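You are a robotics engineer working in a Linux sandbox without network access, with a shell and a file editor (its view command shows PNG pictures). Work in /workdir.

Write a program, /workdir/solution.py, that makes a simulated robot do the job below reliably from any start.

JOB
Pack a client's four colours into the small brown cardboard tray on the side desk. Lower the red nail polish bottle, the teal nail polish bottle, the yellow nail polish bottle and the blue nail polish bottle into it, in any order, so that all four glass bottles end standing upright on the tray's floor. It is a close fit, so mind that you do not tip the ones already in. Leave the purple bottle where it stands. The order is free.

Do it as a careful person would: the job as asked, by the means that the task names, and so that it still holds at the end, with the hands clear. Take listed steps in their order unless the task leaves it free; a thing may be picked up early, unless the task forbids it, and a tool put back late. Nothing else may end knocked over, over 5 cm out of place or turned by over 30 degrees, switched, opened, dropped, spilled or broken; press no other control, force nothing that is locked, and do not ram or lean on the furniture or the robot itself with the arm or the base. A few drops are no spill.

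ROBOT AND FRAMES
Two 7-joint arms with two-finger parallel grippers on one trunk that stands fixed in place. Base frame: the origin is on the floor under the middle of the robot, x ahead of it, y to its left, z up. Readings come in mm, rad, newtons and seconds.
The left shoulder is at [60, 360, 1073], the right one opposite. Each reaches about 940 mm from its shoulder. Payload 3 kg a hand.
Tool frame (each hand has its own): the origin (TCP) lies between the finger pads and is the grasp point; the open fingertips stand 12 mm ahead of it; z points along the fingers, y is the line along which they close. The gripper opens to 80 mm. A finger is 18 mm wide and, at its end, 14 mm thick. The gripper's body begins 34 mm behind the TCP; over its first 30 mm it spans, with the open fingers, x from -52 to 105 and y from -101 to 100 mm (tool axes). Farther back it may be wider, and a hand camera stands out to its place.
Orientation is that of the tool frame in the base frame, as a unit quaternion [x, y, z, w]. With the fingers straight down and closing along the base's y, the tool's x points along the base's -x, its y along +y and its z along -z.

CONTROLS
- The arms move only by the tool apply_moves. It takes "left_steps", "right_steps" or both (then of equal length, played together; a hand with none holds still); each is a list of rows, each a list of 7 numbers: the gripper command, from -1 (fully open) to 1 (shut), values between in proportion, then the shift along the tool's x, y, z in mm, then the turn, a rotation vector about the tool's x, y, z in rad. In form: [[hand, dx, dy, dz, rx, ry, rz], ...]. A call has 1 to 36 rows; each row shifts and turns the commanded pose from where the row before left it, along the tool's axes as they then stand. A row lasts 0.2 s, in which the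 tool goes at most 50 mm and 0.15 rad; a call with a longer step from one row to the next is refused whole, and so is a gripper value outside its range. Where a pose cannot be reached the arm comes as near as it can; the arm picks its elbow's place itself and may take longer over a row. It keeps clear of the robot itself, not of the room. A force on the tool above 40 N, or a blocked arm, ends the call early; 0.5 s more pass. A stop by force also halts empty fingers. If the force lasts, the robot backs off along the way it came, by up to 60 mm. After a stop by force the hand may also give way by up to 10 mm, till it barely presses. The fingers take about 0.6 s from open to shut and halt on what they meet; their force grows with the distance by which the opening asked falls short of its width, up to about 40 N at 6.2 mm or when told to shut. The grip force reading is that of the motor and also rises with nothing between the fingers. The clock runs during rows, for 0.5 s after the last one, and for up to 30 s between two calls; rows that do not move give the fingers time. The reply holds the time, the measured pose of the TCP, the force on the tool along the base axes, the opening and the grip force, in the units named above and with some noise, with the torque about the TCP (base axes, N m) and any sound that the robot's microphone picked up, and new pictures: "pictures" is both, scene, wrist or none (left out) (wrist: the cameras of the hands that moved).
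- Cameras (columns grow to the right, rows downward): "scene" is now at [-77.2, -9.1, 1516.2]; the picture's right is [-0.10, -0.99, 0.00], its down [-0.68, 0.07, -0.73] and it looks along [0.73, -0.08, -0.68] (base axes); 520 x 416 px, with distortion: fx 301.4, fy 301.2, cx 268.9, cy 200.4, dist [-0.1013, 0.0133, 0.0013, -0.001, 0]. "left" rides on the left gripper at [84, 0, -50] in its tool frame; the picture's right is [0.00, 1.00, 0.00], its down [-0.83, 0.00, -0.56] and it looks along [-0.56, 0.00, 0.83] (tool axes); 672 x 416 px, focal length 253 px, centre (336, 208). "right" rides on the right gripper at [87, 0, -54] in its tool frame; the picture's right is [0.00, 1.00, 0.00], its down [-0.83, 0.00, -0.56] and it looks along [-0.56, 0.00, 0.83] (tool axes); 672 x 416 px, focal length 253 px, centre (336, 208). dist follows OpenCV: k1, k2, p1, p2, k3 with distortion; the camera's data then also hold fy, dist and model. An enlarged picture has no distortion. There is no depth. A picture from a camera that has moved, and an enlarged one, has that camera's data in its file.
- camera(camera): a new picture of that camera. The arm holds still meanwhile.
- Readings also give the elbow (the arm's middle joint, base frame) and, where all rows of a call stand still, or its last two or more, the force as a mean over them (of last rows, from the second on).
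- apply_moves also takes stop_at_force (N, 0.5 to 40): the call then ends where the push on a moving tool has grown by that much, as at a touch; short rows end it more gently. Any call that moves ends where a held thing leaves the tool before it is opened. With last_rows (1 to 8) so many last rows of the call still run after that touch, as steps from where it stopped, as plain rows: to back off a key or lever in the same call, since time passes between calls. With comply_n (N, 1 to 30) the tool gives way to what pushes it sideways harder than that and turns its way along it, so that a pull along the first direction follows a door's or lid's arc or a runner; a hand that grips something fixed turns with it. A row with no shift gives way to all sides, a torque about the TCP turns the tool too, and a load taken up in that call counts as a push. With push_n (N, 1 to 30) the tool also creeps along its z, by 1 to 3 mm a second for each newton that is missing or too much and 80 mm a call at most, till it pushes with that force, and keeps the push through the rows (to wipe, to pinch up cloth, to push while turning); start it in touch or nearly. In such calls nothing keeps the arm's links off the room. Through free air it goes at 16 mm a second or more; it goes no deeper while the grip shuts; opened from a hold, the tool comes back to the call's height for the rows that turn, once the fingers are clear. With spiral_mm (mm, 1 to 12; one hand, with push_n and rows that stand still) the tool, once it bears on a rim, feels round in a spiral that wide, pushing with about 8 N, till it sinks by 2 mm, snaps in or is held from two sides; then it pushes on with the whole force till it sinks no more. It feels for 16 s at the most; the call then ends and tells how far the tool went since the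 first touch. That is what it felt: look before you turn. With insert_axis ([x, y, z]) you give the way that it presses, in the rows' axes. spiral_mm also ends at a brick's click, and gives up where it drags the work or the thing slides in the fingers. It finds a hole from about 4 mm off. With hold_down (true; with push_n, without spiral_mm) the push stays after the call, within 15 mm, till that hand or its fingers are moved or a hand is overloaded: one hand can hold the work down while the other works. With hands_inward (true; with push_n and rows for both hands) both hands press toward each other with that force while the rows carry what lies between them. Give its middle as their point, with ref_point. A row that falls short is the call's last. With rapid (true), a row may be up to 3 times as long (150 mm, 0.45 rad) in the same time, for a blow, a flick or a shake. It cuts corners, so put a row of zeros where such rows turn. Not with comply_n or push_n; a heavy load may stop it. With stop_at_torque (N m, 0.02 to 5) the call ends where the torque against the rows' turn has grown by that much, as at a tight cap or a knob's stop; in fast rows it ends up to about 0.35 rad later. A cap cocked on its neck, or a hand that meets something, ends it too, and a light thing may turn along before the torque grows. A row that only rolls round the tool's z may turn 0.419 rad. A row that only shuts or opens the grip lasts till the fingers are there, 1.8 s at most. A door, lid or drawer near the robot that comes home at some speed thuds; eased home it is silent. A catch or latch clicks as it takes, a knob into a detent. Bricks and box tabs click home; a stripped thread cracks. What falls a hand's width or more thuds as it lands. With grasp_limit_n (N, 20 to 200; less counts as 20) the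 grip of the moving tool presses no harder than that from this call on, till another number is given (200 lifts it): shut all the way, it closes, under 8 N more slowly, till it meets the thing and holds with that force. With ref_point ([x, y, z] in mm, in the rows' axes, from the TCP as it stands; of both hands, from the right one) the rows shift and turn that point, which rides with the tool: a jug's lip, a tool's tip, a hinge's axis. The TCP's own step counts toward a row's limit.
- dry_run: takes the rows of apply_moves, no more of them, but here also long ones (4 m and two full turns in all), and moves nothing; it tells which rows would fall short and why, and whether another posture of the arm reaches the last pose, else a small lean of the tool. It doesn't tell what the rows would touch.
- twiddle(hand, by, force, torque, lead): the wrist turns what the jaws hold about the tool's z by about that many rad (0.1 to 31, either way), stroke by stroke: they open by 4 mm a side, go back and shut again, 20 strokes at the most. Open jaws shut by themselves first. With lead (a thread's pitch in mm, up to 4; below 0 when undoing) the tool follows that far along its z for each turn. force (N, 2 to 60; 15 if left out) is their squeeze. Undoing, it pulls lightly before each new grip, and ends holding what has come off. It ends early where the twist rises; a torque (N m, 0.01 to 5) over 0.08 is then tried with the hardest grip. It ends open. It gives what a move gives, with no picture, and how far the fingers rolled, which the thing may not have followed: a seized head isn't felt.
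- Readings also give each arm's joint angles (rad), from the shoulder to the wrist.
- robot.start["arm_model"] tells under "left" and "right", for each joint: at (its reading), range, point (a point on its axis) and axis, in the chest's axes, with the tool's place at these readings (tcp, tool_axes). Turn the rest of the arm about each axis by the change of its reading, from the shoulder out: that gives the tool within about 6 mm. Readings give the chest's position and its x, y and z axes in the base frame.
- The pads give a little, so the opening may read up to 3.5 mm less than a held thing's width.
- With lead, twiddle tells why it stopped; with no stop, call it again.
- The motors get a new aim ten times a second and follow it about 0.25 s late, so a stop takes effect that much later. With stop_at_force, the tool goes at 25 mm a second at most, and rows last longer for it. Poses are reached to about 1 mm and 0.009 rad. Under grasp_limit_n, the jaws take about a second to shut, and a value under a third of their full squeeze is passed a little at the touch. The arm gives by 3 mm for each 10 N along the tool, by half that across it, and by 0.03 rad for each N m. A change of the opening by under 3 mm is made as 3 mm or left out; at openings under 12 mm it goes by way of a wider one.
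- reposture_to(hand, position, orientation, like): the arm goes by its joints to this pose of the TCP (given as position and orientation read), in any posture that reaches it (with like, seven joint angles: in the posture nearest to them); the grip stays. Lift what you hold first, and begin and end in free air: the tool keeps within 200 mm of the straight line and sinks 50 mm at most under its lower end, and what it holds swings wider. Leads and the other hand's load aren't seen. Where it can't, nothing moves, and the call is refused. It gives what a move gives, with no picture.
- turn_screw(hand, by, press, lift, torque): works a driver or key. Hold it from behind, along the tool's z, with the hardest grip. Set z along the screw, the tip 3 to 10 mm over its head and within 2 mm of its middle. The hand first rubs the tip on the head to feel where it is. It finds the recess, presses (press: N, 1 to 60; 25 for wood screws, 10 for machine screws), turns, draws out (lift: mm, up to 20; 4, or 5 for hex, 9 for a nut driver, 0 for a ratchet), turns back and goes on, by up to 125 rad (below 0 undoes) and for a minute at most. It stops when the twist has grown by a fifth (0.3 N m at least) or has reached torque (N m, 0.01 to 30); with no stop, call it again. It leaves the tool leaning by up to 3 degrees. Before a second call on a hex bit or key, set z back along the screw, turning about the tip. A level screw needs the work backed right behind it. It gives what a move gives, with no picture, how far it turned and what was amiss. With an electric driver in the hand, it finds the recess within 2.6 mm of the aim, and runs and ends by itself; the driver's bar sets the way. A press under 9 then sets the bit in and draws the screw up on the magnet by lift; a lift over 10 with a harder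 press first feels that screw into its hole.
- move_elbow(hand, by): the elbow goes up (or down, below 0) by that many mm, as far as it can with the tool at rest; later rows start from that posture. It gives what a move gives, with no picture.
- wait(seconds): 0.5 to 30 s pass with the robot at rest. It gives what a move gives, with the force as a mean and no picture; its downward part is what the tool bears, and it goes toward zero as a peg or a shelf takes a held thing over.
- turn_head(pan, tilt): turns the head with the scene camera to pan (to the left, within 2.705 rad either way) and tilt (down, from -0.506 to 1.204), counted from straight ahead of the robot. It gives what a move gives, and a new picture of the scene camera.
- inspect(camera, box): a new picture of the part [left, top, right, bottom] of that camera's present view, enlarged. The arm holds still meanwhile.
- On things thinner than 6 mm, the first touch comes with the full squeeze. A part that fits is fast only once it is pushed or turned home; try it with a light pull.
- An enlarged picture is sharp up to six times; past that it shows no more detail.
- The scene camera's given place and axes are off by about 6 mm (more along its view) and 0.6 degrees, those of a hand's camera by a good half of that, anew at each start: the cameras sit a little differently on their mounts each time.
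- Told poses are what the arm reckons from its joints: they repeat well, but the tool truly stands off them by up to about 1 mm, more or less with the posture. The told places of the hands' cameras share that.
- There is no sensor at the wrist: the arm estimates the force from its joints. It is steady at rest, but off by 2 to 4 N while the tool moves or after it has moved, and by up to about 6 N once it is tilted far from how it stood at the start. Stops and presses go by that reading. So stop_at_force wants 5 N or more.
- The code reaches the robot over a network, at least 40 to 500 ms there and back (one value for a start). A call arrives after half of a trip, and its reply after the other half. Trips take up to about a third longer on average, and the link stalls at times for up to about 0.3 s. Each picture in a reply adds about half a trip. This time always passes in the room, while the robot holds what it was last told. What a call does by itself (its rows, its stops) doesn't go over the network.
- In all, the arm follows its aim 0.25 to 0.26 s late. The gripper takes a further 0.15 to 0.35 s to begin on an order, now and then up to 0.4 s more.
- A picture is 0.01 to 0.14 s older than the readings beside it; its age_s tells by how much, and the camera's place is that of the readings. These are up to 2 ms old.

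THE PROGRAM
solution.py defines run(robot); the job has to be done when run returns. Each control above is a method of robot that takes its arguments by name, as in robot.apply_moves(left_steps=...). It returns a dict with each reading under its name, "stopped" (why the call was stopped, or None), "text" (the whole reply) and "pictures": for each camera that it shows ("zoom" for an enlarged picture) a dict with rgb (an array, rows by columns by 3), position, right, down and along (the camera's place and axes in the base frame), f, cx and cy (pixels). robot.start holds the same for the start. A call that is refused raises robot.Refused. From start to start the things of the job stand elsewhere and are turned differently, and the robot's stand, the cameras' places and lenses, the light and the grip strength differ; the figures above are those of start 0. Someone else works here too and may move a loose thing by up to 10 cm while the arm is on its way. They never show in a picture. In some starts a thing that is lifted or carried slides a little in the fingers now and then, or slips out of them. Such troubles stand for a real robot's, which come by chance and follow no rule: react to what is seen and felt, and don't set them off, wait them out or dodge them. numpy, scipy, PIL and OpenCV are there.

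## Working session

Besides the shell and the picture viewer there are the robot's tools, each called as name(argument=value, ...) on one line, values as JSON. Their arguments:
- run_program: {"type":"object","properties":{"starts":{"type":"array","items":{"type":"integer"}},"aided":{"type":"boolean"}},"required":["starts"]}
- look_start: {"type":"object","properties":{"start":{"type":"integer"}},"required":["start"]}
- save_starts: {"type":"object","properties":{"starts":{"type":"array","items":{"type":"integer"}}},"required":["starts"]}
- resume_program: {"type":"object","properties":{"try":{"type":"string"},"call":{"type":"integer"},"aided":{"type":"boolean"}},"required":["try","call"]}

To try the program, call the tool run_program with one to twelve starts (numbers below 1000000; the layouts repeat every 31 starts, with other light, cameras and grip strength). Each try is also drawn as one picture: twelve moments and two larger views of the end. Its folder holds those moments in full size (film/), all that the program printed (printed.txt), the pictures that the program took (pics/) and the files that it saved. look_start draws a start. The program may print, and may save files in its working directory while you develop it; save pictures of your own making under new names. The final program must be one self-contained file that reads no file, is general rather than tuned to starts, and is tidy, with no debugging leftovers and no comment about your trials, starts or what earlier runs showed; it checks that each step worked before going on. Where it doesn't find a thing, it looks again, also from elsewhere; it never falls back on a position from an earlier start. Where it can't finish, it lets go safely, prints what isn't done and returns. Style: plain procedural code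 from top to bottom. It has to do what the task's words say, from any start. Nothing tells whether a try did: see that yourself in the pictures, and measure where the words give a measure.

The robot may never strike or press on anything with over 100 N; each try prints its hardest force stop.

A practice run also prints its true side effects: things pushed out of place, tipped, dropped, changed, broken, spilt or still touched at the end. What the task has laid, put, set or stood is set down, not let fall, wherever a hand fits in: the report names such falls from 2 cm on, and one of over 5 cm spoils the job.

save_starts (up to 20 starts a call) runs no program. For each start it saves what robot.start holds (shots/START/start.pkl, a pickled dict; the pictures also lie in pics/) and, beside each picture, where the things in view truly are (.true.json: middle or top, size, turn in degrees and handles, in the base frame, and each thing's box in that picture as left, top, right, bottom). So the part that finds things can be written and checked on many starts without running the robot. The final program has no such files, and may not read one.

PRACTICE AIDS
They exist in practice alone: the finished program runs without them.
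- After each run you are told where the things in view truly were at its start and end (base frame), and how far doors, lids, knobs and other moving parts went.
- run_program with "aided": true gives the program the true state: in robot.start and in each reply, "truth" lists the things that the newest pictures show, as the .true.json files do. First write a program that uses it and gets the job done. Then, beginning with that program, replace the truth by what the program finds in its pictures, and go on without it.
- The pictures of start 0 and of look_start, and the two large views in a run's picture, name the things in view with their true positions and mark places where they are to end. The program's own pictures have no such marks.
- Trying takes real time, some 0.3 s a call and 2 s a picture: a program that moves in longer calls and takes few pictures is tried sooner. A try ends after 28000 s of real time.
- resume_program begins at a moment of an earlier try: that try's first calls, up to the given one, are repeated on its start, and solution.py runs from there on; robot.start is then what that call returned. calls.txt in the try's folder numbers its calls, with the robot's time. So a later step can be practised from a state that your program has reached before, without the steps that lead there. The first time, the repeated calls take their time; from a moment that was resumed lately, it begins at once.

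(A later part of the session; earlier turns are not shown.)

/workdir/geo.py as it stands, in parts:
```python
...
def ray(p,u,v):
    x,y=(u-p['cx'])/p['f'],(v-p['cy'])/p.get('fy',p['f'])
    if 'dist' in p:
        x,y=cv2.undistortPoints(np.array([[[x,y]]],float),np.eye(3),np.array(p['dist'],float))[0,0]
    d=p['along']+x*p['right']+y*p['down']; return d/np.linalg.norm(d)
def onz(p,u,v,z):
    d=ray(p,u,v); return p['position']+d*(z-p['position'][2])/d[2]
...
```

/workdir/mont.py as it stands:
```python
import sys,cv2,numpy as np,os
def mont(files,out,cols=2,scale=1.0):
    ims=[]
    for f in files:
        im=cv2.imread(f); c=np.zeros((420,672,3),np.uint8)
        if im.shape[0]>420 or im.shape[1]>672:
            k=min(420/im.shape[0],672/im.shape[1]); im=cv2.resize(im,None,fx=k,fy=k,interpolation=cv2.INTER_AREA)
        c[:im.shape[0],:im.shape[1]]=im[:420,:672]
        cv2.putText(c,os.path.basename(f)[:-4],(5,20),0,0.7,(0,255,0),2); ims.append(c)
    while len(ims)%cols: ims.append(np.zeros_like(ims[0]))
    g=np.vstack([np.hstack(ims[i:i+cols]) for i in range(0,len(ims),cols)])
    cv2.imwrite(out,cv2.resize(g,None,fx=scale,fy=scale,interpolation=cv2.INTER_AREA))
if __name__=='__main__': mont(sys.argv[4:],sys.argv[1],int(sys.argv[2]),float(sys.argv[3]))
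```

View /workdir/v/m.png

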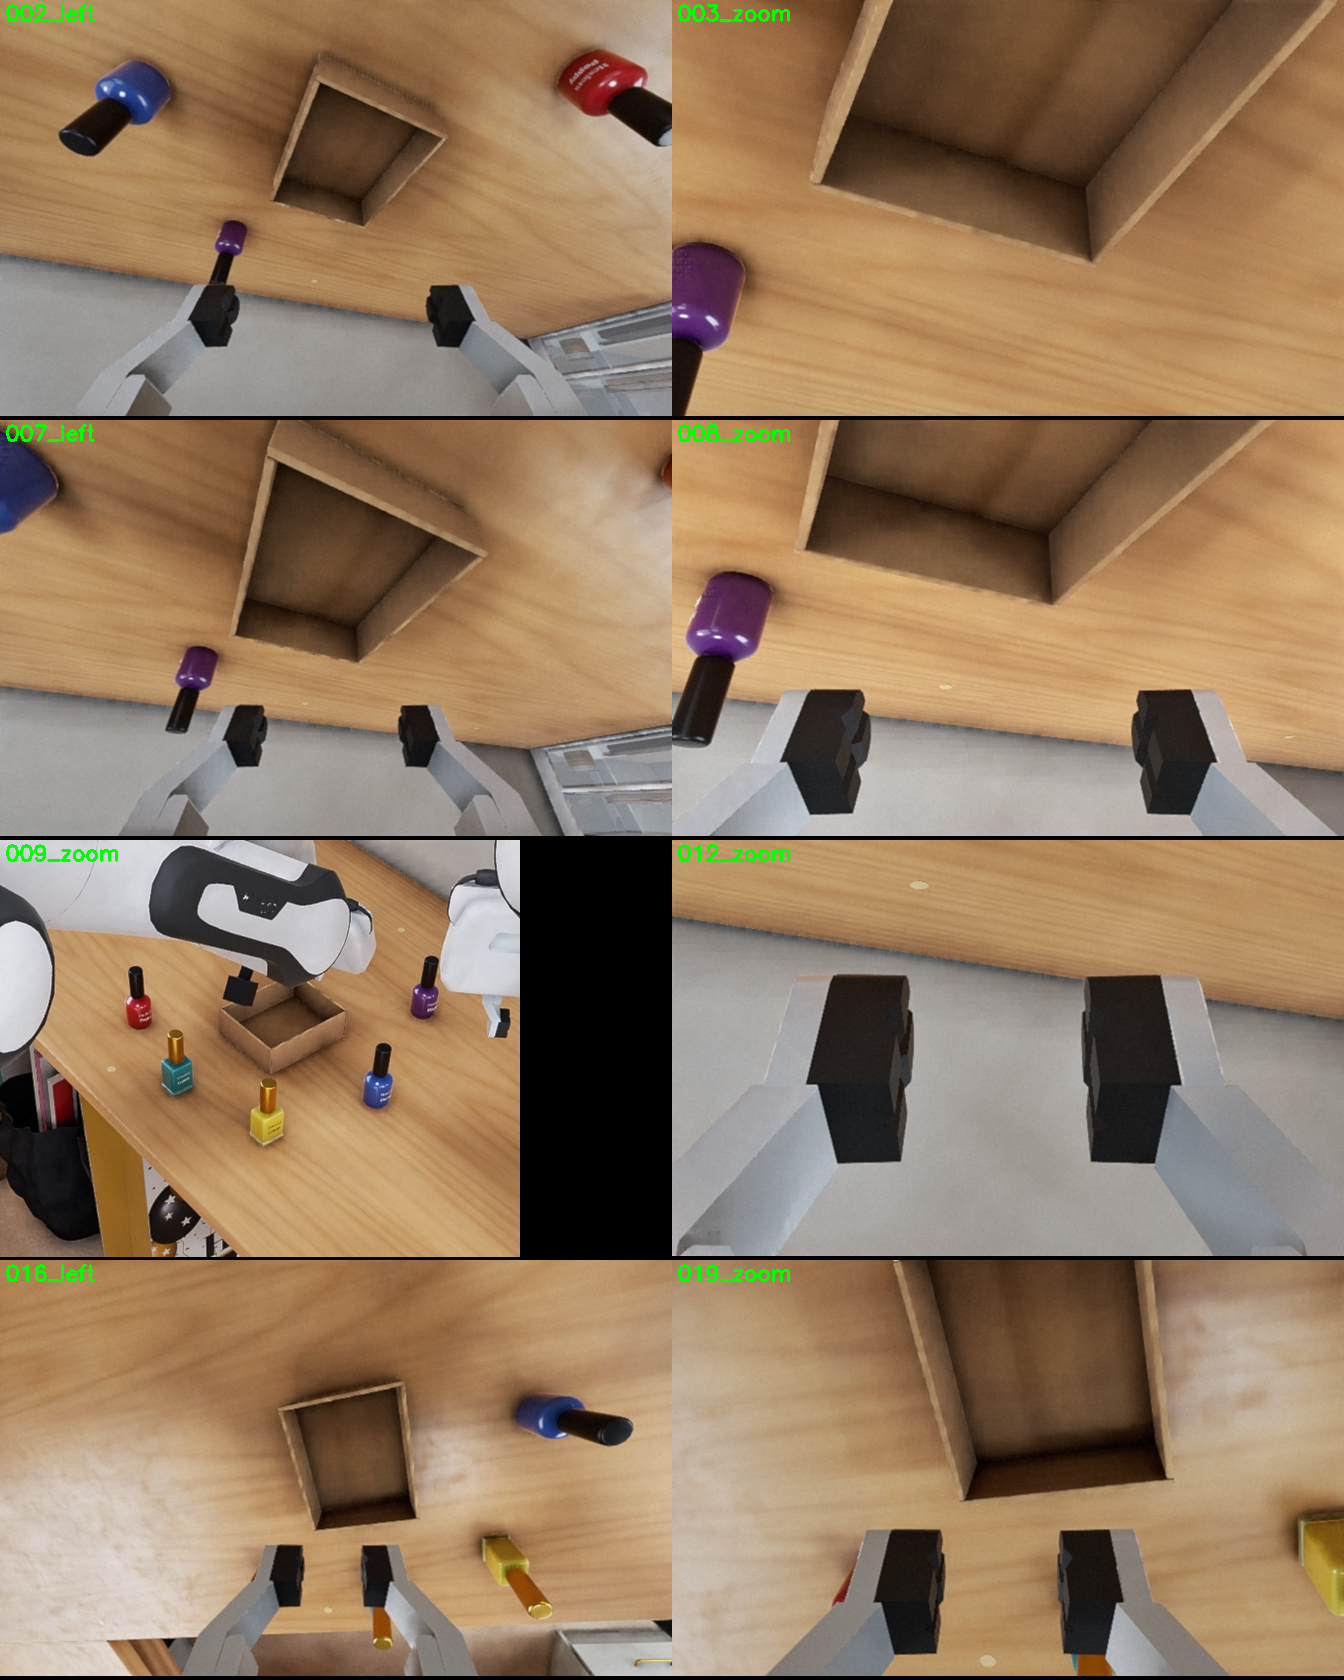

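```bash
cd /workdir; cat > geo3.py <<'E'
from geo import *
import json
from scipy.spatial.transform import Rotation as Rot
def P(n,run='runs/003_start2'):
    p={k:(np.array(v) if isinstance(v,list) else v) for k,v in json.load(open(f'{run}/pics/{n}.json')).items()}; return p
T=np.array([827,64,0]); Rz=Rot.from_euler('z',47,degrees=True).as_matrix()
obs={'002_left':[(318,80),(446,138),(363,225),(272,202)],'007_left':[(269,37),(488,133),(358,241),(231,216)],'016_left':[(418,259),(315,269),(278,149),(404,122)]}
for n,o in obs.items():
    print(n,[np.round((Rz@(onz(P(n),*uv,806)-T))[:2],1).tolist() for uv in o])
for i in range(4):
    A=np.zeros((3,3));b=np.zeros(3)
    for n,o in obs.items():
        p=P(n); d=ray(p,*o[i]); M=np.eye(3)-np.outer(d,d); A+=M; b+=M@p['position']
    print(Rz@(np.linalg.solve(A,b)-T))
log=pickle.load(open('runs/003_start2/log.pkl','rb'))
for r in log:
    if 'left_position' in r: print(r['left_finger_gap'],r['left_position'])
E
python3 geo3.py; python3 -c "
import cv2
a=cv2.imread('runs/003_start2/pics/009_zoom.png')[100:330,100:460]
cv2.imwrite('v/m.png',cv2.resize(a,None,fx=3.5,fy=3.5,interpolation=cv2.INTER_CUBIC))"
```

```text
002_left [[-49.6, -48.2], [-54.1, 43.6], [53.3, 44.4], [60.8, -42.5]]
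007_left [[-48.9, -49.0], [-55.4, 43.1], [52.6, 43.9], [60.3, -44.2]]
016_left [[-52.5, -46.7], [-53.8, 42.8], [54.3, 49.4], [57.9, -44.2]]
[-50.50465962 -47.90055834 808.78247802]
[-54.50190187  43.48777865 805.48051785]
[ 55.14645415  47.13020811 804.51467559]
[ 57.99206804 -43.68968681 807.92232558]
80.0 [796.4, 64.3, 922.9]
56.0 [827.8, 63.4, 873.4]
24.0 [826.4, 64.1, 922.6]
24.0 [826.2, 64.2, 922.3]
24.0 [826.7, 64.2, 922.9]
24.0 [826.0, 64.1, 922.1]
```

View /workdir/v/m.png

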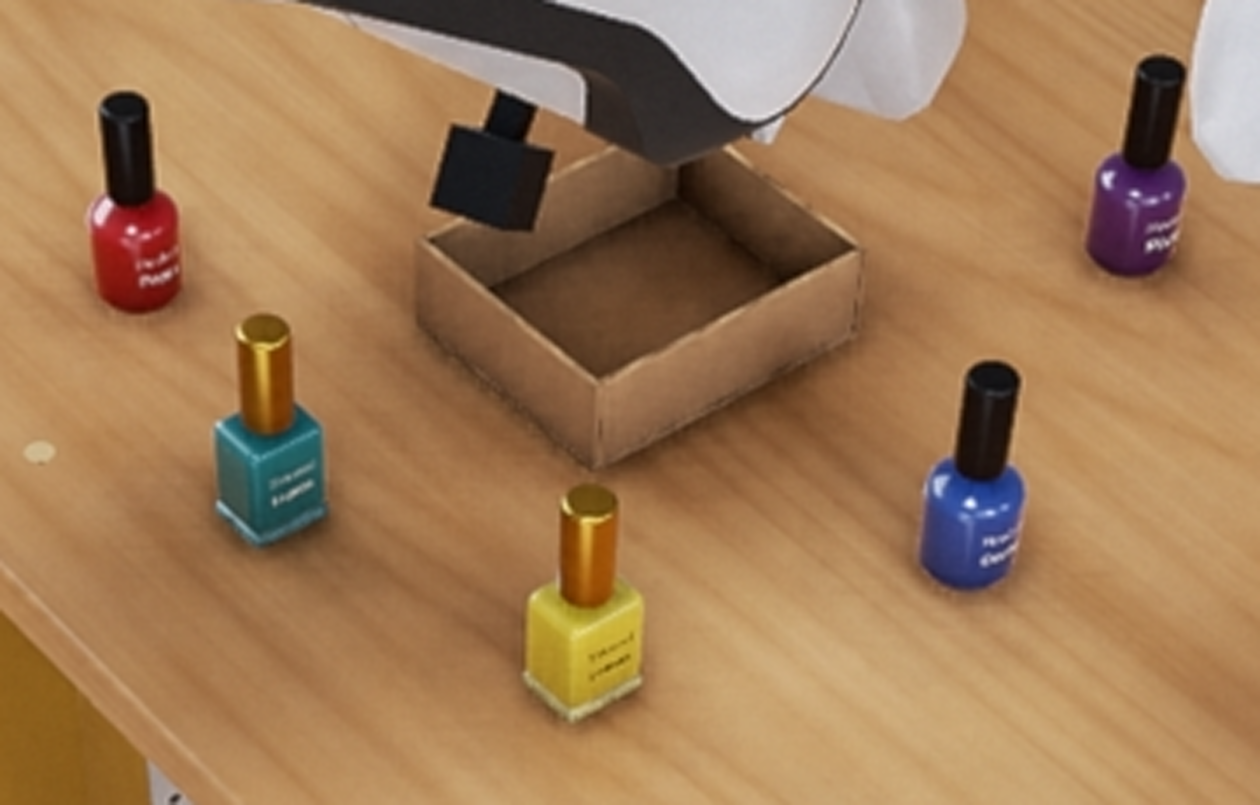

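```bash
cd /workdir; cat > geo4.py <<'E'
from geo import *
import json
from scipy.spatial.transform import Rotation as Rot
log=pickle.load(open('runs/003_start2/log.pkl','rb'))
def tool(p,r,h='left'):
    R=Rot.from_quat(r[h+'_orientation']).as_matrix(); t=np.array(r[h+'_position'])
    q=dict(p); q['position']=R.T@(p['position']-t)
    for k in('right','down','along'): q[k]=R.T@p[k]
    return q
def onx(p,u,v,x):
    d=ray(p,u,v); return p['position']+d*(x-p['position'][0])/d[0]
p=tool(log[8]['pictures']['zoom'],log[7]); print(p['position'],p['f'],p['cx'],p['cy'],log[7]['left_finger_gap'])
for n,uv,x in [('pad tip outer',(1160,976),9),('pad tip inner',(1088,976),9),('white tip',(1198,976),9),('pad rear outer',(1181,1084),9),('pad rear inner',(1092,1084),9),('white knee',(1224,1085),9),('white out',(1340,1165),9),('back bottom outer',(1156,1162),-9),('back bottom inner',(1091,1162),-9),('shank in',(1290,1240),9),
   ('L pad tip outer',(835,976),9),('L rear outer',(808,1084),9),('L back',(837,1162),-9)]:
    print(n,np.round(onx(p,uv[0]-672,uv[1]-840,x),1))
p=tool(log[4]['pictures']['left'],log[4]); print(log[4]['left_finger_gap'])
for n,uv,x in [('knee',(449,738),9),('a',(505,775),9),('b',(530,810),9),('c',(552,835),9),('d',(470,795),9)]:
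    print(n,np.round(onx(p,uv[0],uv[1]-420,x),1))
E
python3 geo4.py
cat > solution.py <<'E'
import numpy as np, pickle
from scipy.spatial.transform import Rotation as Rot
def pose(r,h): return np.array(r[h+'_position']),Rot.from_quat(r[h+'_orientation']).as_matrix()
def orient(yaw,tilt):
    # yaw: direction of the camera from the TCP; tilt>0 lifts the camera
    return Rot.from_euler('z',yaw,degrees=True).as_matrix()@Rot.from_euler('y',-tilt,degrees=True).as_matrix()@np.diag([1.,-1,-1])
def rows(p0,R0,p1,R1,g,step=40):
    rv=Rot.from_matrix(R0.T@R1).as_rotvec()
    n=int(max(1,np.ceil(np.linalg.norm(p1-p0)/step),np.ceil(np.linalg.norm(rv)/0.14)))
    return [[g,*((R0@Rot.from_rotvec(rv*i/n).as_matrix()).T@(p1-p0)/n).tolist(),*(rv/n).tolist()] for i in range(n)]
def run(robot):
    st={'r':robot.start}; log=[]
    def show(r,h):
        print('   t',r['time_s'],r[h+'_position'],r['stopped'],r[h+'_joint angles'],'F',r[h+'_wrist_force'],'gap',r[h+'_finger_gap'],r[h+'_gripper_force'])
    def go(h,p,R,g=-1,step=40,still=0,**k):
        p0,R0=pose(st['r'],h); rr=rows(p0,R0,np.array(p,float),R,g,step)+[[g,0,0,0,0,0,0]]*still
        r=robot.apply_moves(**{h+'_steps':rr},**k); st['r']=r
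        p1,R1=pose(r,h); print(h,'err',np.round(p1-p,1),np.round(Rot.from_matrix(R.T@R1).as_rotvec(),3)); show(r,h)
        extra=[l for l in r['text'].split('\n') if not l.startswith(('left','right','time','chest','head'))]
        if extra: print(extra)
        log.append(r); return r
    tr=robot.start['truth']
    T=np.array([t for t in tr if t['name']=='trinket tray' and 'top' in t][0]['top'])
    h='left'
    go('right',[427,-262,1050],orient(195,0))
    go(h,[500,250,1020],orient(60,0))
    B=T+[-170,0,57]
    R=orient(-10,20)
    go(h,B+[0,0,80],R,still=2,pictures='both')
    r=robot.wait(seconds=1); show(r,h); st['r']=r
    go(h,B,R,g=-0.2,still=1,stop_at_force=8,pictures='both')
    go(h,B,R,g=1,pictures='wrist')
    r=go(h,B+[0,0,48],R,g=1,step=20,still=1,pictures='both')
    log.append(robot.inspect(camera=h,box=[196,190,476,363]))
    print([t for t in r['truth'] if 'nail' in t['name']])
    S=T+[26*.707+20.5*.707,-26*.707+20.5*.707,60]
    r=go(h,S+[0,0,45],R,g=1,step=25,still=2,pictures='both')
    log.append(robot.inspect(camera='scene',box=[200,80,360,208]))
    r=go(h,S+[0,0,-4],R,g=1,step=4,stop_at_force=6,pictures='both')
    print(r['text'])
    r=robot.wait(seconds=0.5); show(r,h); st['r']=r
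    p,_=pose(r,h)
    r=go(h,p,R,g=1-26/40,still=3,pictures='wrist')
    r=go(h,p+[0,0,60],R,g=1-26/40,step=15,still=1,pictures='both')
    print([t for t in r['truth'] if 'nail' in t['name']])
    pickle.dump(log,open('log.pkl','wb'))
E
```

```text
[ 85.96321331  -0.20150035 -54.08378089] 759.8 336.0 -95.0 24.0
pad tip outer [ 9.  18.7  8.1]
pad tip inner [9.  9.7 8.1]
white tip [ 9.  23.4  8.1]
pad rear outer [ 9.  18.6 -6.4]
pad rear inner [ 9.   8.9 -6.4]
white knee [ 9.  23.2 -6.5]
white out [  9.   32.8 -15. ]
back bottom outer [-9.  18.  -5.5]
back bottom inner [-9.  10.  -5.5]
shank in [  9.   25.7 -21.8]
L pad tip outer [  9.  -21.8   8.1]
L rear outer [  9.  -22.   -6.4]
L back [ -9.  -21.3  -5.6]
56.0
knee [ 9.  36.9 -5.2]
a [  9.   48.9 -17. ]
b [  9.   50.6 -25.9]
c [  9.   52.6 -31.2]
d [  9.   36.4 -22.3]
```

run_program(starts=[2], aided=true)

```text
start 2: the program ran to its end; ended at 27 s after 14 calls; force stops 0; side effects: none; picture: runs/004_start2/film.png
truly, at the start (base frame, mm): nail polish bottle middle [827.0, 233.0, 789.0], turned -45.0 degrees; trinket tray top [827.0, 64.0, 773.0], turned -47.0 degrees; nail polish bottle middle [721.0, 170.0, 789.0], turned -45.0 degrees; nail polish bottle middle [658.0, 64.0, 789.0], turned -45.0 degrees; nail polish bottle middle [728.0, -49.0, 789.0], turned -45.0 degrees; nail polish bottle cap middle [728.0, -49.0, 826.0], turned -45.0 degrees; nail polish bottle cap middle [658.0, 64.0, 826.0], turned -45.0 degrees; nail polish bottle cap middle [721.0, 170.0, 826.0], turned -45.0 degrees; nail polish bottle cap middle [891.0, -99.0, 826.0], turned -45.0 degrees; nail polish bottle cap middle [827.0, 233.0, 826.0], turned -45.0 degrees; nail polish bottle middle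 [891.0, -99.0, 789.0], turned -45.0 degrees; trinket tray middle [827.0, 64.0, 788.0], turned -45.0 degrees
truly, at the end (base frame, mm): nail polish bottle middle [827.0, 233.0, 789.0], turned -45.0 degrees; trinket tray top [827.0, 64.0, 773.0], turned -47.0 degrees; nail polish bottle middle [721.0, 170.0, 789.0], turned -45.0 degrees; nail polish bottle middle [862.0, 59.0, 792.0], turned -45.0 degrees; nail polish bottle middle [728.0, -49.0, 789.0], turned -45.0 degrees; nail polish bottle cap middle [862.0, 59.0, 829.0], turned -45.0 degrees; trinket tray middle [827.0, 64.0, 788.0], turned -45.0 degrees; nail polish bottle cap middle [891.0, -99.0, 826.0], turned -45.0 degrees; nail polish bottle cap middle [728.0, -49.0, 826.0], turned -45.0 degrees; nail polish bottle cap middle [721.0, 170.0, 826.0], turned -45.0 degrees; nail polish bottle cap middle [827.0, 233.0, 826.0], turned -45.0 degrees; nail polish bottle middle [891.0, -99.0, 789.0], turned -45.0 degrees; nail art chest first left drawer middle [424.0, -667.0, 907.0], slid to 0.0 (shut 0.0, open 92.0); nail art chest second left drawer middle [424.0, -667.0, 858.0], slid to 0.0 (shut 0.0, open 92.0)
truly, parts that move: nail art chest first left drawer slides from 0 (shut) to 92 (open) mm: 0 at the start, 0 to 0 on the way, 0 at the end; nail art chest second left drawer slides from 0 (shut) to 92 (open) mm: 0 at the start, 0 to 0 on the way, 0 at the end
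36]
chest position: [-0.0, 0.1, 1073.1]
chest axes: [[1.0, 0.0, 0.0001], [0.0, 1.0, 0.0], [-0.0001, 0.0, 1.0]]
head pan, tilt: [0.14, 0.874]
   t 23.9 [859.6, 59.4, 832.6] None [0.283, 1.216, 0.168, 0.855, -0.307, 0.744, -2.81] F [-1.2, 0.4, 4.1] gap 16.1 37.2
left err [-0.2 -0.1 -3.4] [-0.002 -0.006 -0.   ]
   t 25.3 [859.4, 59.3, 829.2] None [0.283, 1.23, 0.171, 0.834, -0.302, 0.757, -2.817] F [-1.2, 1.0, 0.9] gap 26.2 0.0
left err [-0.2 -0.1  0. ] [-0.004 -0.002 -0.002]
   t 27.1 [859.4, 59.3, 892.6] None [0.271, 1.105, 0.188, 0.902, -0.3, 0.813, -2.817] F [-1.7, 0.3, 0.9] gap 26.2 0.1
[{'name': 'nail polish bottle', 'centre': [827.0, 233.0, 789.0], 'size': [31.0, 29.0, 38.0], 'yaw': -45.0, 'tilt': 0, 'foot_top_z': [770.0, 808.0]}, {'name': 'nail polish bottle', 'centre': [721.0, 170.0, 789.0], 'size': [29.0, 24.0, 38.0], 'yaw': -45.0, 'tilt': 0, 'foot_top_z': [770.0, 808.0]}, {'name': 'nail polish bottle', 'centre': [862.0, 59.0, 792.0], 'size': [29.0, 24.0, 38.0], 'yaw': -45.0, 'tilt': 0, 'foot_top_z': [773.0, 811.0]}, {'name': 'nail polish bottle', 'centre': [728.0, -49.0, 789.0], 'size': [31.0, 29.0, 38.0], 'yaw': -45.0, 'tilt': 0, 'foot_top_z': [770.0, 808.0]}, {'name': 'nail polish bottle cap', 'centre': [862.0, 59.0, 829.0], 'size': [17.0, 17.0, 36.0], 'yaw': -45.0, 'tilt': 0, 'foot_top_z': [811.0, 847.0]}, {'name': 'nail polish bottle cap', 'centre': [891.0, -99.0, 826.0], 'size': [17.0, 17.0, 36.0], 'yaw': -45.0, 'tilt': 0, 'foot_top_z': [808.0, 844.0]}, {'name': 'nail polish bottle cap', 'centre': [728.0, -49.0, 826.0], 'size': [17.0, 17.0, 36.0], 'yaw': -45.0, 'tilt': 0, 'foot_top_z': [808.0, 844.0]}, {'name': 'nail polish bottle cap', 'centre': [721.0, 170.0, 826.0], 'size': [17.0, 17.0, 36.0], 'yaw': -45.0, 'tilt': 0, 'foot_top_z': [808.0, 844.0]}, {'name':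 'nail polish bottle cap', 'centre': [827.0, 233.0, 826.0], 'size': [17.0, 17.0, 36.0], 'yaw': -45.0, 'tilt': 0, 'foot_top_z': [808.0, 844.0]}, {'name': 'nail polish bottle', 'centre': [891.0, -99.0, 789.0], 'size': [31.0, 29.0, 38.0], 'yaw': -45.0, 'tilt': 0, 'foot_top_z': [770.0, 808.0]}, {'name': 'nail art chest first left drawer', 'centre': [424.0, -667.0, 907.0], 'handles': [[377.0, -619.0, 915.0]], 'moves': 'slides', 'axis': [-0.71, 0.71, 0.0], 'now': 0.0, 'shut_open': [0.0, 92.0]}, {'name': 'nail art chest second left drawer', 'centre': [424.0, -667.0, 858.0], 'handles': [[377.0, -619.0, 866.0]], 'moves': 'slides', 'axis': [-0.71, 0.71, 0.0], 'now': 0.0, 'shut_open': [0.0, 92.0]}]
```

```bash
cd /workdir; cut -c1-260 runs/004_start2/printed.txt | grep -v "^right_\|^left_\|^chest"; cd runs/004_start2/pics; ls *.png; python3 /workdir/mont.py /workdir/v/m.png 2 1 003_left.png 005_left.png 007_left.png 008_zoom.png 009_left.png 010_zoom.png 011_left.png 014_left.png
```

```text
right err [-0.2  0.5 -0.6] [-0.004  0.001  0.001]
   t 1.6 [426.8, -261.5, 1049.4] None [0.258, -0.496, 0.002, 2.625, 0.005, 1.014, -0.002] F [0.7, -0.3, -0.5] gap 80.0 0.1
left err [-0.9  0.1  0.7] [-0.001  0.006 -0.   ]
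   t 5.3 [499.1, 250.1, 1020.7] None [0.255, -0.222, -0.009, 2.457, -0.009, 0.902, -1.843] F [0.6, 2.6, 0.3] gap 80.0 0.0
left err [ 0.3 -0.8  0.4] [-0.003  0.002 -0.002]
   t 8.3 [657.3, 63.2, 910.4] None [0.344, 0.447, 0.113, 2.005, -0.374, 0.374, -2.55] F [-1.4, 0.0, 0.4] gap 80.0 0.1
   t 9.9 [657.2, 63.1, 910.7] None [0.344, 0.447, 0.113, 2.005, -0.374, 0.374, -2.55] F [-1.4, 0.1, 0.3] gap 80.0 0.1
left err [-0.4  0.6 -0.3] [-0.003  0.002 -0.002]
   t 13.9 [656.6, 64.6, 829.7] None [0.393, 0.613, 0.04, 1.979, -0.463, 0.232, -2.459] F [-0.2, 0.3, 2.2] gap 48.0 0.1
left err [-0.3 -0.3  0.3] [-0.003 -0.008  0.006]
   t 15.2 [656.7, 63.7, 830.3] None [0.386, 0.613, 0.052, 1.972, -0.459, 0.248, -2.473] F [-1.5, 0.2, 0.6] gap 16.2 37.1
left err [ 0.2 -0.3 -0.5] [0.002 0.002 0.001]
   t 16.6 [657.2, 63.7, 877.5] None [0.354, 0.513, 0.094, 1.997, -0.438, 0.321, -2.492] F [-1.2, -0.1, 1.2] gap 16.2 36.8
[{'name': 'nail polish bottle', 'centre': [827.0, 233.0, 789.0], 'size': [31.0, 29.0, 38.0], 'yaw': -45.0, 'tilt': 0, 'foot_top_z': [770.0, 808.0]}, {'name': 'nail polish bottle', 'centre': [721.0, 170.0, 789.0], 'size': [29.0, 24.0, 38.0], 'yaw': -45.0, 'tilt
left err [-0.1  1.  -0.2] [0.002 0.002 0.001]
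   t 19.5 [859.8, 61.1, 877.8] None [0.276, 1.126, 0.175, 0.902, -0.297, 0.789, -2.817] F [-1.6, -0.6, -0.1] gap 16.1 37.0
left err [-0.4 -0.8  3.6] [0.003 0.004 0.001]
   t 22.8 [859.5, 59.3, 832.6] None [0.283, 1.216, 0.168, 0.855, -0.307, 0.745, -2.81] F [-1.3, 0.4, 4.3] gap 16.1 36.9
time_s: 22.8
left joints allow a turn about the tool's z of: [0.873, -5.236]
head pan, tilt: [0.14, 0.874]
   t 23.9 [859.6, 59.4, 832.6] None [0.283, 1.216, 0.168, 0.855, -0.307, 0.744, -2.81] F [-1.2, 0.4, 4.1] gap 16.1 37.2
left err [-0.2 -0.1 -3.4] [-0.002 -0.006 -0.   ]
   t 25.3 [859.4, 59.3, 829.2] None [0.283, 1.23, 0.171, 0.834, -0.302, 0.757, -2.817] F [-1.2, 1.0, 0.9] gap 26.2 0.0
left err [-0.2 -0.1  0. ] [-0.004 -0.002 -0.002]
   t 27.1 [859.4, 59.3, 892.6] None [0.271, 1.105, 0.188, 0.902, -0.3, 0.813, -2.817] F [-1.7, 0.3, 0.9] gap 26.2 0.1
[{'name': 'nail polish bottle', 'centre': [827.0, 233.0, 789.0], 'size': [31.0, 29.0, 38.0], 'yaw': -45.0, 'tilt': 0, 'foot_top_z': [770.0, 808.0]}, {'name': 'nail polish bottle', 'centre': [721.0, 170.0, 789.0], 'size': [29.0, 24.0, 38.0], 'yaw': -45.0, 'tilt
000_left.png
000_right.png
000_scene.png
004_left.png
004_scene.png
006_left.png
006_scene.png
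007_left.png
008_left.png
008_scene.png
009_zoom.png
010_left.png
010_scene.png
011_zoom.png
012_left.png
012_scene.png
014_left.png
015_left.png
015_scene.png[ WARN:0@0.014] global loadsave.cpp:275 findDecoder imread_('003_left.png'): can't open/read file: check file path/integrity
Traceback (most recent call last):
  File "/workdir/mont.py", line 13, in <module>
    if __name__=='__main__': mont(sys.argv[4:],sys.argv[1],int(sys.argv[2]),float(sys.argv[3]))
                             ~~~~^^^^^^^^^^^^^^^^^^^^^^^^^^^^^^^^^^^^^^^^^^^^^^^^^^^^^^^^^^^^^^
  File "/workdir/mont.py", line 6, in mont
    if im.shape[0]>420 or im.shape[1]>672:
       ^^^^^^^^
AttributeError: 'NoneType' object has no attribute 'shape'
```

View /workdir/v/m.png

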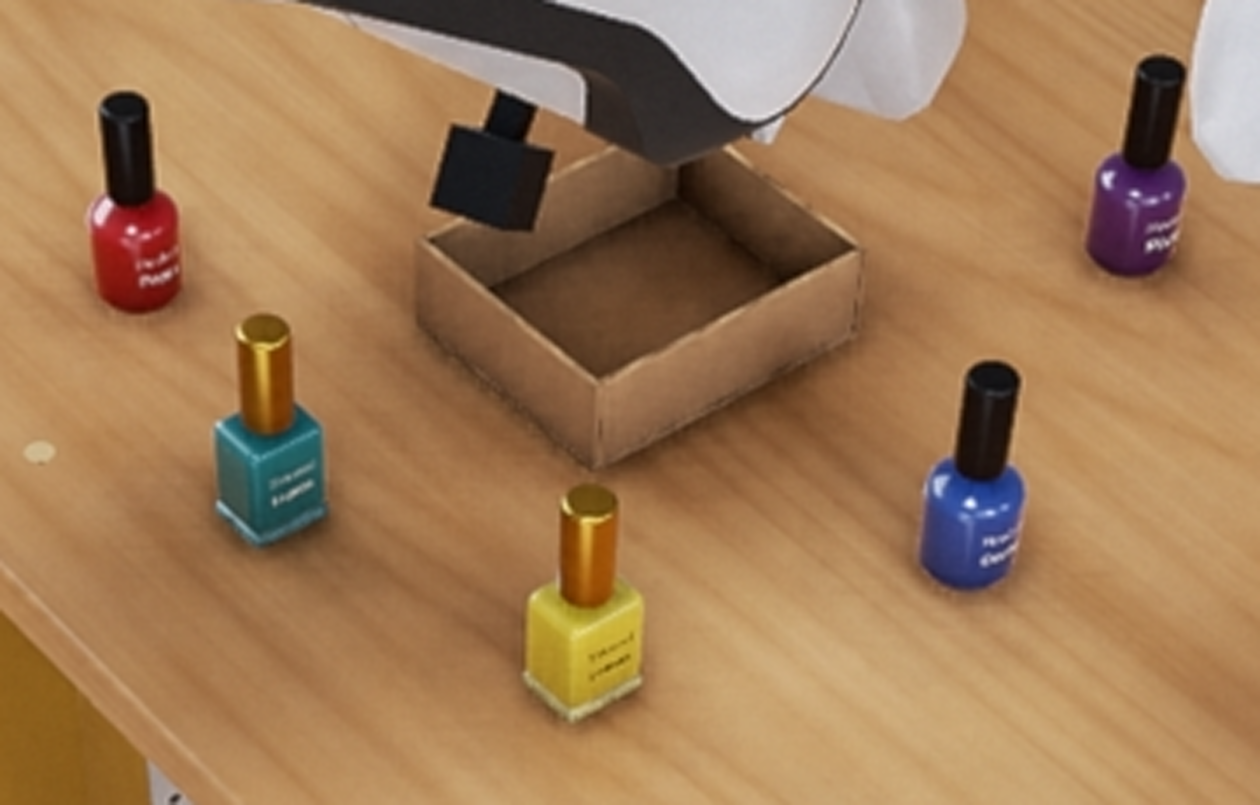

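```bash
cd /workdir/runs/004_start2/pics; python3 /workdir/mont.py /workdir/v/m.png 2 1 004_left.png 006_left.png 008_left.png 009_zoom.png 010_left.png 011_zoom.png 012_left.png 015_left.png; grep -n "stopped\|touch" ../printed.txt | cut -c1-200
```

```text
(no output)
```

View /workdir/v/m.png

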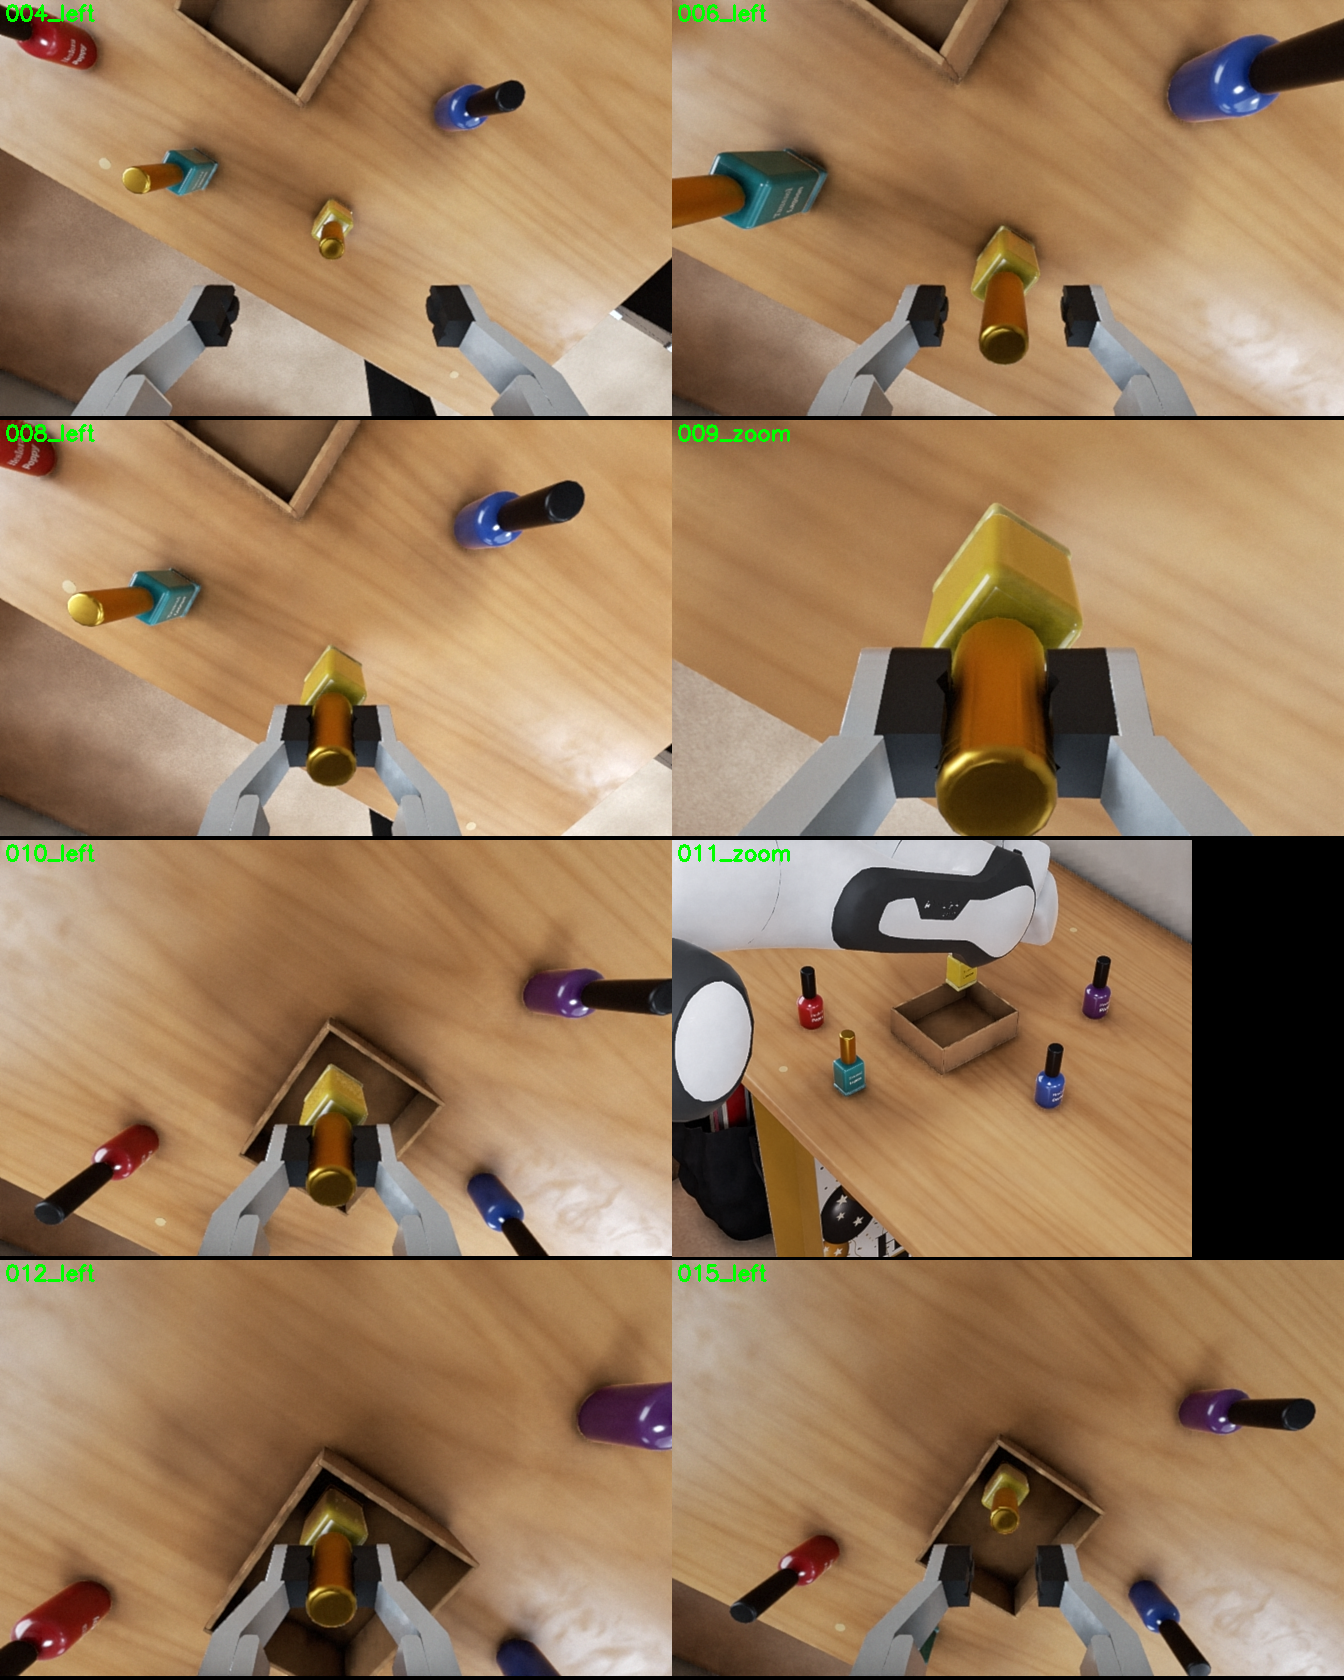

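```bash
cd /workdir; mkdir -p src; cat > src/aided.py <<'E'
import functools, itertools, pickle
import numpy as np
from scipy.spatial.transform import Rotation as Rot

WANTED = ("red", "teal", "yellow", "blue")
SQUARE = ("teal", "yellow")
HANDS = ("left", "right")
SIDE = {"left": 1.0, "right": -1.0}
UP = np.array([0.0, 0.0, 1.0])
DESK = 770.0
GRIP_H = 60.0
SLOTS = [np.array([a * 26.0, b * 20.5, 3.0]) for a in (1, -1) for b in (1, -1)]
TILTS = np.radians([0, 8, 14, 20, 26, 32])
SWINGS = np.radians(np.arange(-20, 201, 10))
LOG = []

def rot_z(a):
    c, s = np.cos(a), np.sin(a)
    return np.array([[c, -s, 0], [s, c, 0], [0, 0, 1.0]])

def tool_axes(yaw, tilt):
    c, s = np.cos(tilt), np.sin(tilt)
    return rot_z(yaw) @ np.array([[c, 0, s], [0, -1.0, 0], [s, 0, -c]])

def shoulder(hand):
    return np.array([60.0, 360.0 * SIDE[hand], 1073.0])

def bearing(hand, p):
    d = p - shoulder(hand)
    return np.arctan2(d[1], d[0])

def pose(w, hand):
    r = w["reply"]
    return np.array(r[hand + "_position"]), Rot.from_quat(r[hand + "_orientation"]).as_matrix()

def grip(gap):
    return 1.0 - gap / 40.0

def leg(p0, R0, p1, R1, g, step, turn=0.14):
    rv = Rot.from_matrix(R0.T @ R1).as_rotvec()
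    n = int(max(1, np.ceil(np.linalg.norm(p1 - p0) / step), np.ceil(np.linalg.norm(rv) / turn)))
    return [[g, *((R0 @ Rot.from_rotvec(rv * i / n).as_matrix()).T @ (p1 - p0) / n).tolist(), *(rv / n).tolist()] for i in range(n)]

def swing_of(hand, p, R):
    a = SIDE[hand] * (np.arctan2(R[1, 0], R[0, 0]) - bearing(hand, p))
    return (a + np.pi / 2) % (2 * np.pi) - np.pi / 2

def move(w, hand, goals, gap, step=40.0, rest=1, **opt):
    p, R = pose(w, hand); rows = []
    for p1, R1 in goals:
        s0, s1 = swing_of(hand, p, R), swing_of(hand, p1, R1)
        if abs(s1 - s0) > 2.0:
            pm = (p + p1) / 2
            Rm = tool_axes(bearing(hand, pm) + SIDE[hand] * (s0 + s1) / 2, 0.0)
            rows += leg(p, R, pm, Rm, grip(gap), step); p, R = pm, Rm
        rows += leg(p, R, p1, R1, grip(gap), step); p, R = p1, R1
    rows += [[grip(gap), 0, 0, 0, 0, 0, 0]] * rest
    pics = opt.pop("pictures", None)
    for i in range(0, len(rows), 36):
        if pics and i + 36 >= len(rows): opt["pictures"] = pics
        r = w["reply"] = w["robot"].apply_moves(**{hand + "_steps": rows[i:i + 36]}, **opt)
        if r["stopped"]: break
    pm, Rm = pose(w, hand)
    extra=[l for l in r['text'].split('\n') if not l.startswith(('left','right','time','chest','head'))]
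    print(f"  t={r['time_s']} {hand} err", np.round(pm - p, 1), np.round(np.linalg.norm(Rot.from_matrix(R.T @ Rm).as_rotvec()), 3), "gap", r[hand + "_finger_gap"], "F", r[hand + "_wrist_force"], "q", np.round(r[hand+"_joint angles"],1), r["stopped"], extra or '')
    if r.get("pictures"): LOG.append((hand, r))
    return r

def hand_boxes(gap):
    g = gap / 2
    return np.array([[[-9, g, -7], [9, g + 14, 12]], [[-10, g + 3, -12], [10, g + 19, -7]], [[-11, g + 6, -34], [11, g + 26, -12]],
                     [[-52, 0, -140], [52, 101, -34]], [[52, 0, -100], [106, 20, -34]]], float)

def clearance(points, p, Rs, gap):
    q = np.einsum("nj,...jk->...nk", points - p, Rs)
    q[..., 1] = np.abs(q[..., 1])
    out = np.full(q.shape[:-2], np.inf)
    for lo, hi in hand_boxes(gap):
        out = np.minimum(out, np.linalg.norm(np.maximum(np.maximum(lo - q, q - hi), 0), axis=-1).min(-1))
    return out

RING = np.array([[np.cos(a), np.sin(a), 0] for a in np.arange(8) * np.pi / 4])
def bottle_points(p):
    return p + np.vstack([RING * r + UP * h for r, h in ((18, 20), (18, 38), (8.5, 50), (8.5, 62), (8.5, 74))])

def tray_points(t):
    s = np.linspace(-1, 1, 11)
    q = [(55 * a, 46 * b, 36) for a in s for b in (-1, 1)] + [(55 * b, 46 * a, 36) for a in s for b in (-1, 1)]
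    return t["p"] + np.array(q) @ rot_z(t["yaw"]).T

def stretch(hand, p, Rs):
    z = Rs[..., 2]; d = p - 207 * z - shoulder(hand)
    along = (d * z).sum(-1)
    return np.hypot(along, np.sqrt((d * d).sum(-1) - along ** 2) - 88)

def stances(hand, p):
    yaws = bearing(hand, p) + SIDE[hand] * SWINGS
    Rs = np.array([[tool_axes(y, t) for y in yaws] for t in TILTS])
    far = np.maximum(stretch(hand, p, Rs), stretch(hand, p + 70 * UP, Rs))
    cost = np.where(far > 706, np.inf, (np.maximum(far - 670, 0) / 10) ** 2)
    cost = cost + (np.degrees(TILTS)[:, None] - 8) ** 2 / 100 + np.abs(SWINGS) * 2 + (np.outer(np.sin(TILTS), 1 - np.cos(SWINGS)) * 8) ** 2
    return yaws, Rs, cost

def crowding(c):
    return np.where(c < 1.5, np.inf, np.maximum(12 - c, 0) ** 2 / 4)

def slot_points(t):
    return [t["p"] + rot_z(t["yaw"]) @ s for s in SLOTS]

def plan(w):
    th, tray = w["things"], w["tray"]
    slots = slot_points(tray)
    packed = {c: k for c in WANTED for k, s in enumerate(slots) if np.linalg.norm(th[c]["p"] - s) < 8}
    todo = [c for c in WANTED if c not in packed]; free = [k for k in range(4) if k not in packed.values()]
    if not todo: return None
    sites = {c: th[c]["p"] for c in todo} | {k: slots[k] for k in free}
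    fixed = np.vstack([tray_points(tray)] + [bottle_points(b["p"]) for c, b in th.items() if c not in todo])
    table = {}
    for hand in HANDS:
        for key, p in sites.items():
            tcp = p + GRIP_H * UP; gap = 40 if key in todo else 26
            yaws, Rs, cost = stances(hand, tcp)
            near = {k: crowding(clearance(bottle_points(q), tcp, Rs, gap)) for k, q in sites.items() if k != key}
            table[hand, key] = yaws, cost + crowding(clearance(fixed, tcp, Rs, gap)), near

    @functools.lru_cache(None)
    def best(left, empty):
        if not left: return 0.0, None
        out = (np.inf, None)
        for c, k in itertools.product(left, empty):
            rest = best(left - {c}, empty - {k})[0]
            present = (left - {c}) | (set(free) - empty)
            for hand in HANDS:
                (y0, c0, n0), (y1, c1, n1) = table[hand, c], table[hand, k]
                cost = (c0 + sum(n0[o] for o in present))[:, :, None] + (c1 + sum(n1[o] for o in present))[:, None, :]
                turn = y1[None, :] - y0[:, None]
                cost = cost + np.abs(turn)
                if c in SQUARE:
                    cost = cost + 6 * np.sin(2 * (th[c]["yaw"] + turn - tray["yaw"])) ** 2
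                t, i, j = np.unravel_index(np.argmin(cost), cost.shape)
                total = cost[t, i, j] + rest + (2.0 if len(left) == len(todo) and hand != w["hand"] else 0)
                if total < out[0]:
                    out = (total, dict(colour=c, slot=k, hand=hand, tilt=TILTS[t], pick=y0[i], place=y1[j]))
        return out
    total, step = best(frozenset(todo), frozenset(free))
    print("plan", round(total, 1), step and {k: (round(np.degrees(v)) if k in ("tilt", "pick", "place") else v) for k, v in step.items()})
    return step

def park(w, hand, **k):
    p, R = pose(w, hand)
    a = -SIDE[hand] * 0.2
    goal = shoulder(hand) + [400 * np.cos(a), 400 * np.sin(a), -40]
    move(w, hand, [(np.array([p[0], p[1], max(p[2], 920)]), R), (goal, tool_axes(a, 0))], 80, rest=0, **k)

def update(w, r):
    tr = r["truth"]; th = w["things"]
    for t in tr:
        if t["name"] == "trinket tray" and "centre" in t:
            p = np.array(t["centre"]) - 18 * UP
            if "tray" in w and np.linalg.norm(p - w["tray"]["p"]) > 1.5: print("   TRAY MOVED", p - w["tray"]["p"], t["yaw"])
            w["tray"] = dict(p=p, yaw=np.radians(t["yaw"]))
    seen = [t for t in tr if t["name"] == "nail polish bottle"]
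    if not th:
        T = w["tray"]["p"]
        for c, d in dict(red=(0, 170), teal=(-106, 106), yellow=(-170, 0), blue=(-99, -113), purple=(64, -163)).items():
            th[c] = dict(p=T + [*d, 0], yaw=np.radians(-45), tilt=0)
    from scipy.optimize import linear_sum_assignment
    names = list(th)
    if not seen: return
    C = np.array([[np.sqrt(np.linalg.norm(np.array(t["centre"]) - 19 * UP - th[c]["p"])) + 1000 * ((min(t["size"]) < 26) != (c in SQUARE)) for c in names] for t in seen])
    for i, j in zip(*linear_sum_assignment(C)):
        t = seen[i]; p = np.array(t["centre"]) - 19 * UP; b = th[names[j]]
        if np.linalg.norm(p - b["p"]) > 2.5 or t["tilt"] > 1: print("   DIFF", names[j], np.round(p - b["p"], 1), t)
        b.update(p=p, yaw=np.radians(t["yaw"]), tilt=t["tilt"])

def run(robot):
    w = dict(robot=robot, reply=robot.start, things={}, hand=None)
    try:
        park(w, "left"); park(w, "right", pictures="both"); update(w, w["reply"])
        r = robot.turn_head(pan=float(np.arctan2(w["tray"]["p"][1], w["tray"]["p"][0] + 80)), tilt=0.72); LOG.append(("scene", r))
        LOG.append(("scene", robot.inspect(camera="scene", box=[170, 130, 370, 290])))
        for _ in range(10):
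            s = plan(w)
            if s is None: break
            hand, c = s["hand"], s["colour"]; b = w["things"][c]
            if b["tilt"] > 10: print("FALLEN"); break
            if w["hand"] not in (None, hand): park(w, w["hand"])
            w["hand"] = hand
            R0, R1 = tool_axes(s["pick"], s["tilt"]), tool_axes(s["place"], s["tilt"])
            p = b["p"].copy()
            update(w, move(w, hand, [(p + (GRIP_H + 70) * UP, R0)], 40, pictures="wrist"))
            if np.linalg.norm(p - b["p"]) > 5: continue
            p = b["p"].copy()
            update(w, move(w, hand, [(p + GRIP_H * UP, R0)], 40, step=20, pictures="wrist"))
            if np.linalg.norm(p - b["p"]) > 5:
                move(w, hand, [(p + (GRIP_H + 70) * UP, R0)], 40); continue
            r = move(w, hand, [(p + GRIP_H * UP, R0)], 0, rest=0)
            p[2] = DESK + 45; b["p"] = p.copy()
            r = move(w, hand, [(p + GRIP_H * UP, R0)], 0, step=20, pictures="wrist"); update(w, r)
            for _ in range(3):
                if r["stopped"] or r[hand + "_finger_gap"] < 10: break
                q = slot_points(w["tray"])[s["slot"]]; top = np.array([q[0], q[1], DESK + 45]); b["p"] = top.copy()
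                others = [o["p"][:2] for k, o in w["things"].items() if k != c]
                p0 = pose(w, hand)[0]
                line = np.linspace(p0[:2], q[:2], 40)
                room = min(np.linalg.norm(line - o, axis=1).min() for o in others)
                goals = [(top + GRIP_H * UP, R1)]
                if room < 34:
                    print("  high carry")
                    goals = [(p0 + 42 * UP, R0), (top + (GRIP_H + 42) * UP, R1)] + goals
                r = move(w, hand, goals, 0, step=25, pictures="wrist"); update(w, r)
                if np.linalg.norm(slot_points(w["tray"])[s["slot"]] - q) < 3: break
            if r["stopped"] or r[hand + "_finger_gap"] < 10:
                print("LOST", r["text"][-300:])
                r = move(w, hand, [(pose(w, hand)[0] + 60 * UP, pose(w, hand)[1])], 60, rest=6, pictures="both"); update(w, r); continue
            off = b["p"] + GRIP_H * UP - pose(w, hand)[0]
            q = slot_points(w["tray"])[s["slot"]]; b["p"] = q.copy()
            r = move(w, hand, [(q + GRIP_H * UP - off - 3 * UP, R1)], 0, step=5, stop_at_force=7)
            p = pose(w, hand)[0]
            move(w, hand, [(p, R1)], 26, rest=2)
            update(w, move(w, hand, [(p + 70 * UP, R1)], 26, step=18, pictures="wrist"))
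        park(w, w["hand"], pictures="scene"); update(w, w["reply"])
        LOG.append(("scene", robot.inspect(camera="scene", box=[170, 130, 370, 290])))
        print("END", {c: (np.round(rot_z(-w["tray"]["yaw"]) @ (b["p"] - w["tray"]["p"])).tolist(), b["tilt"]) for c, b in w["things"].items()})
    finally:
        pickle.dump(LOG, open("log.pkl", "wb"))
E
cp src/aided.py solution.py
```

```text
(no output)
```

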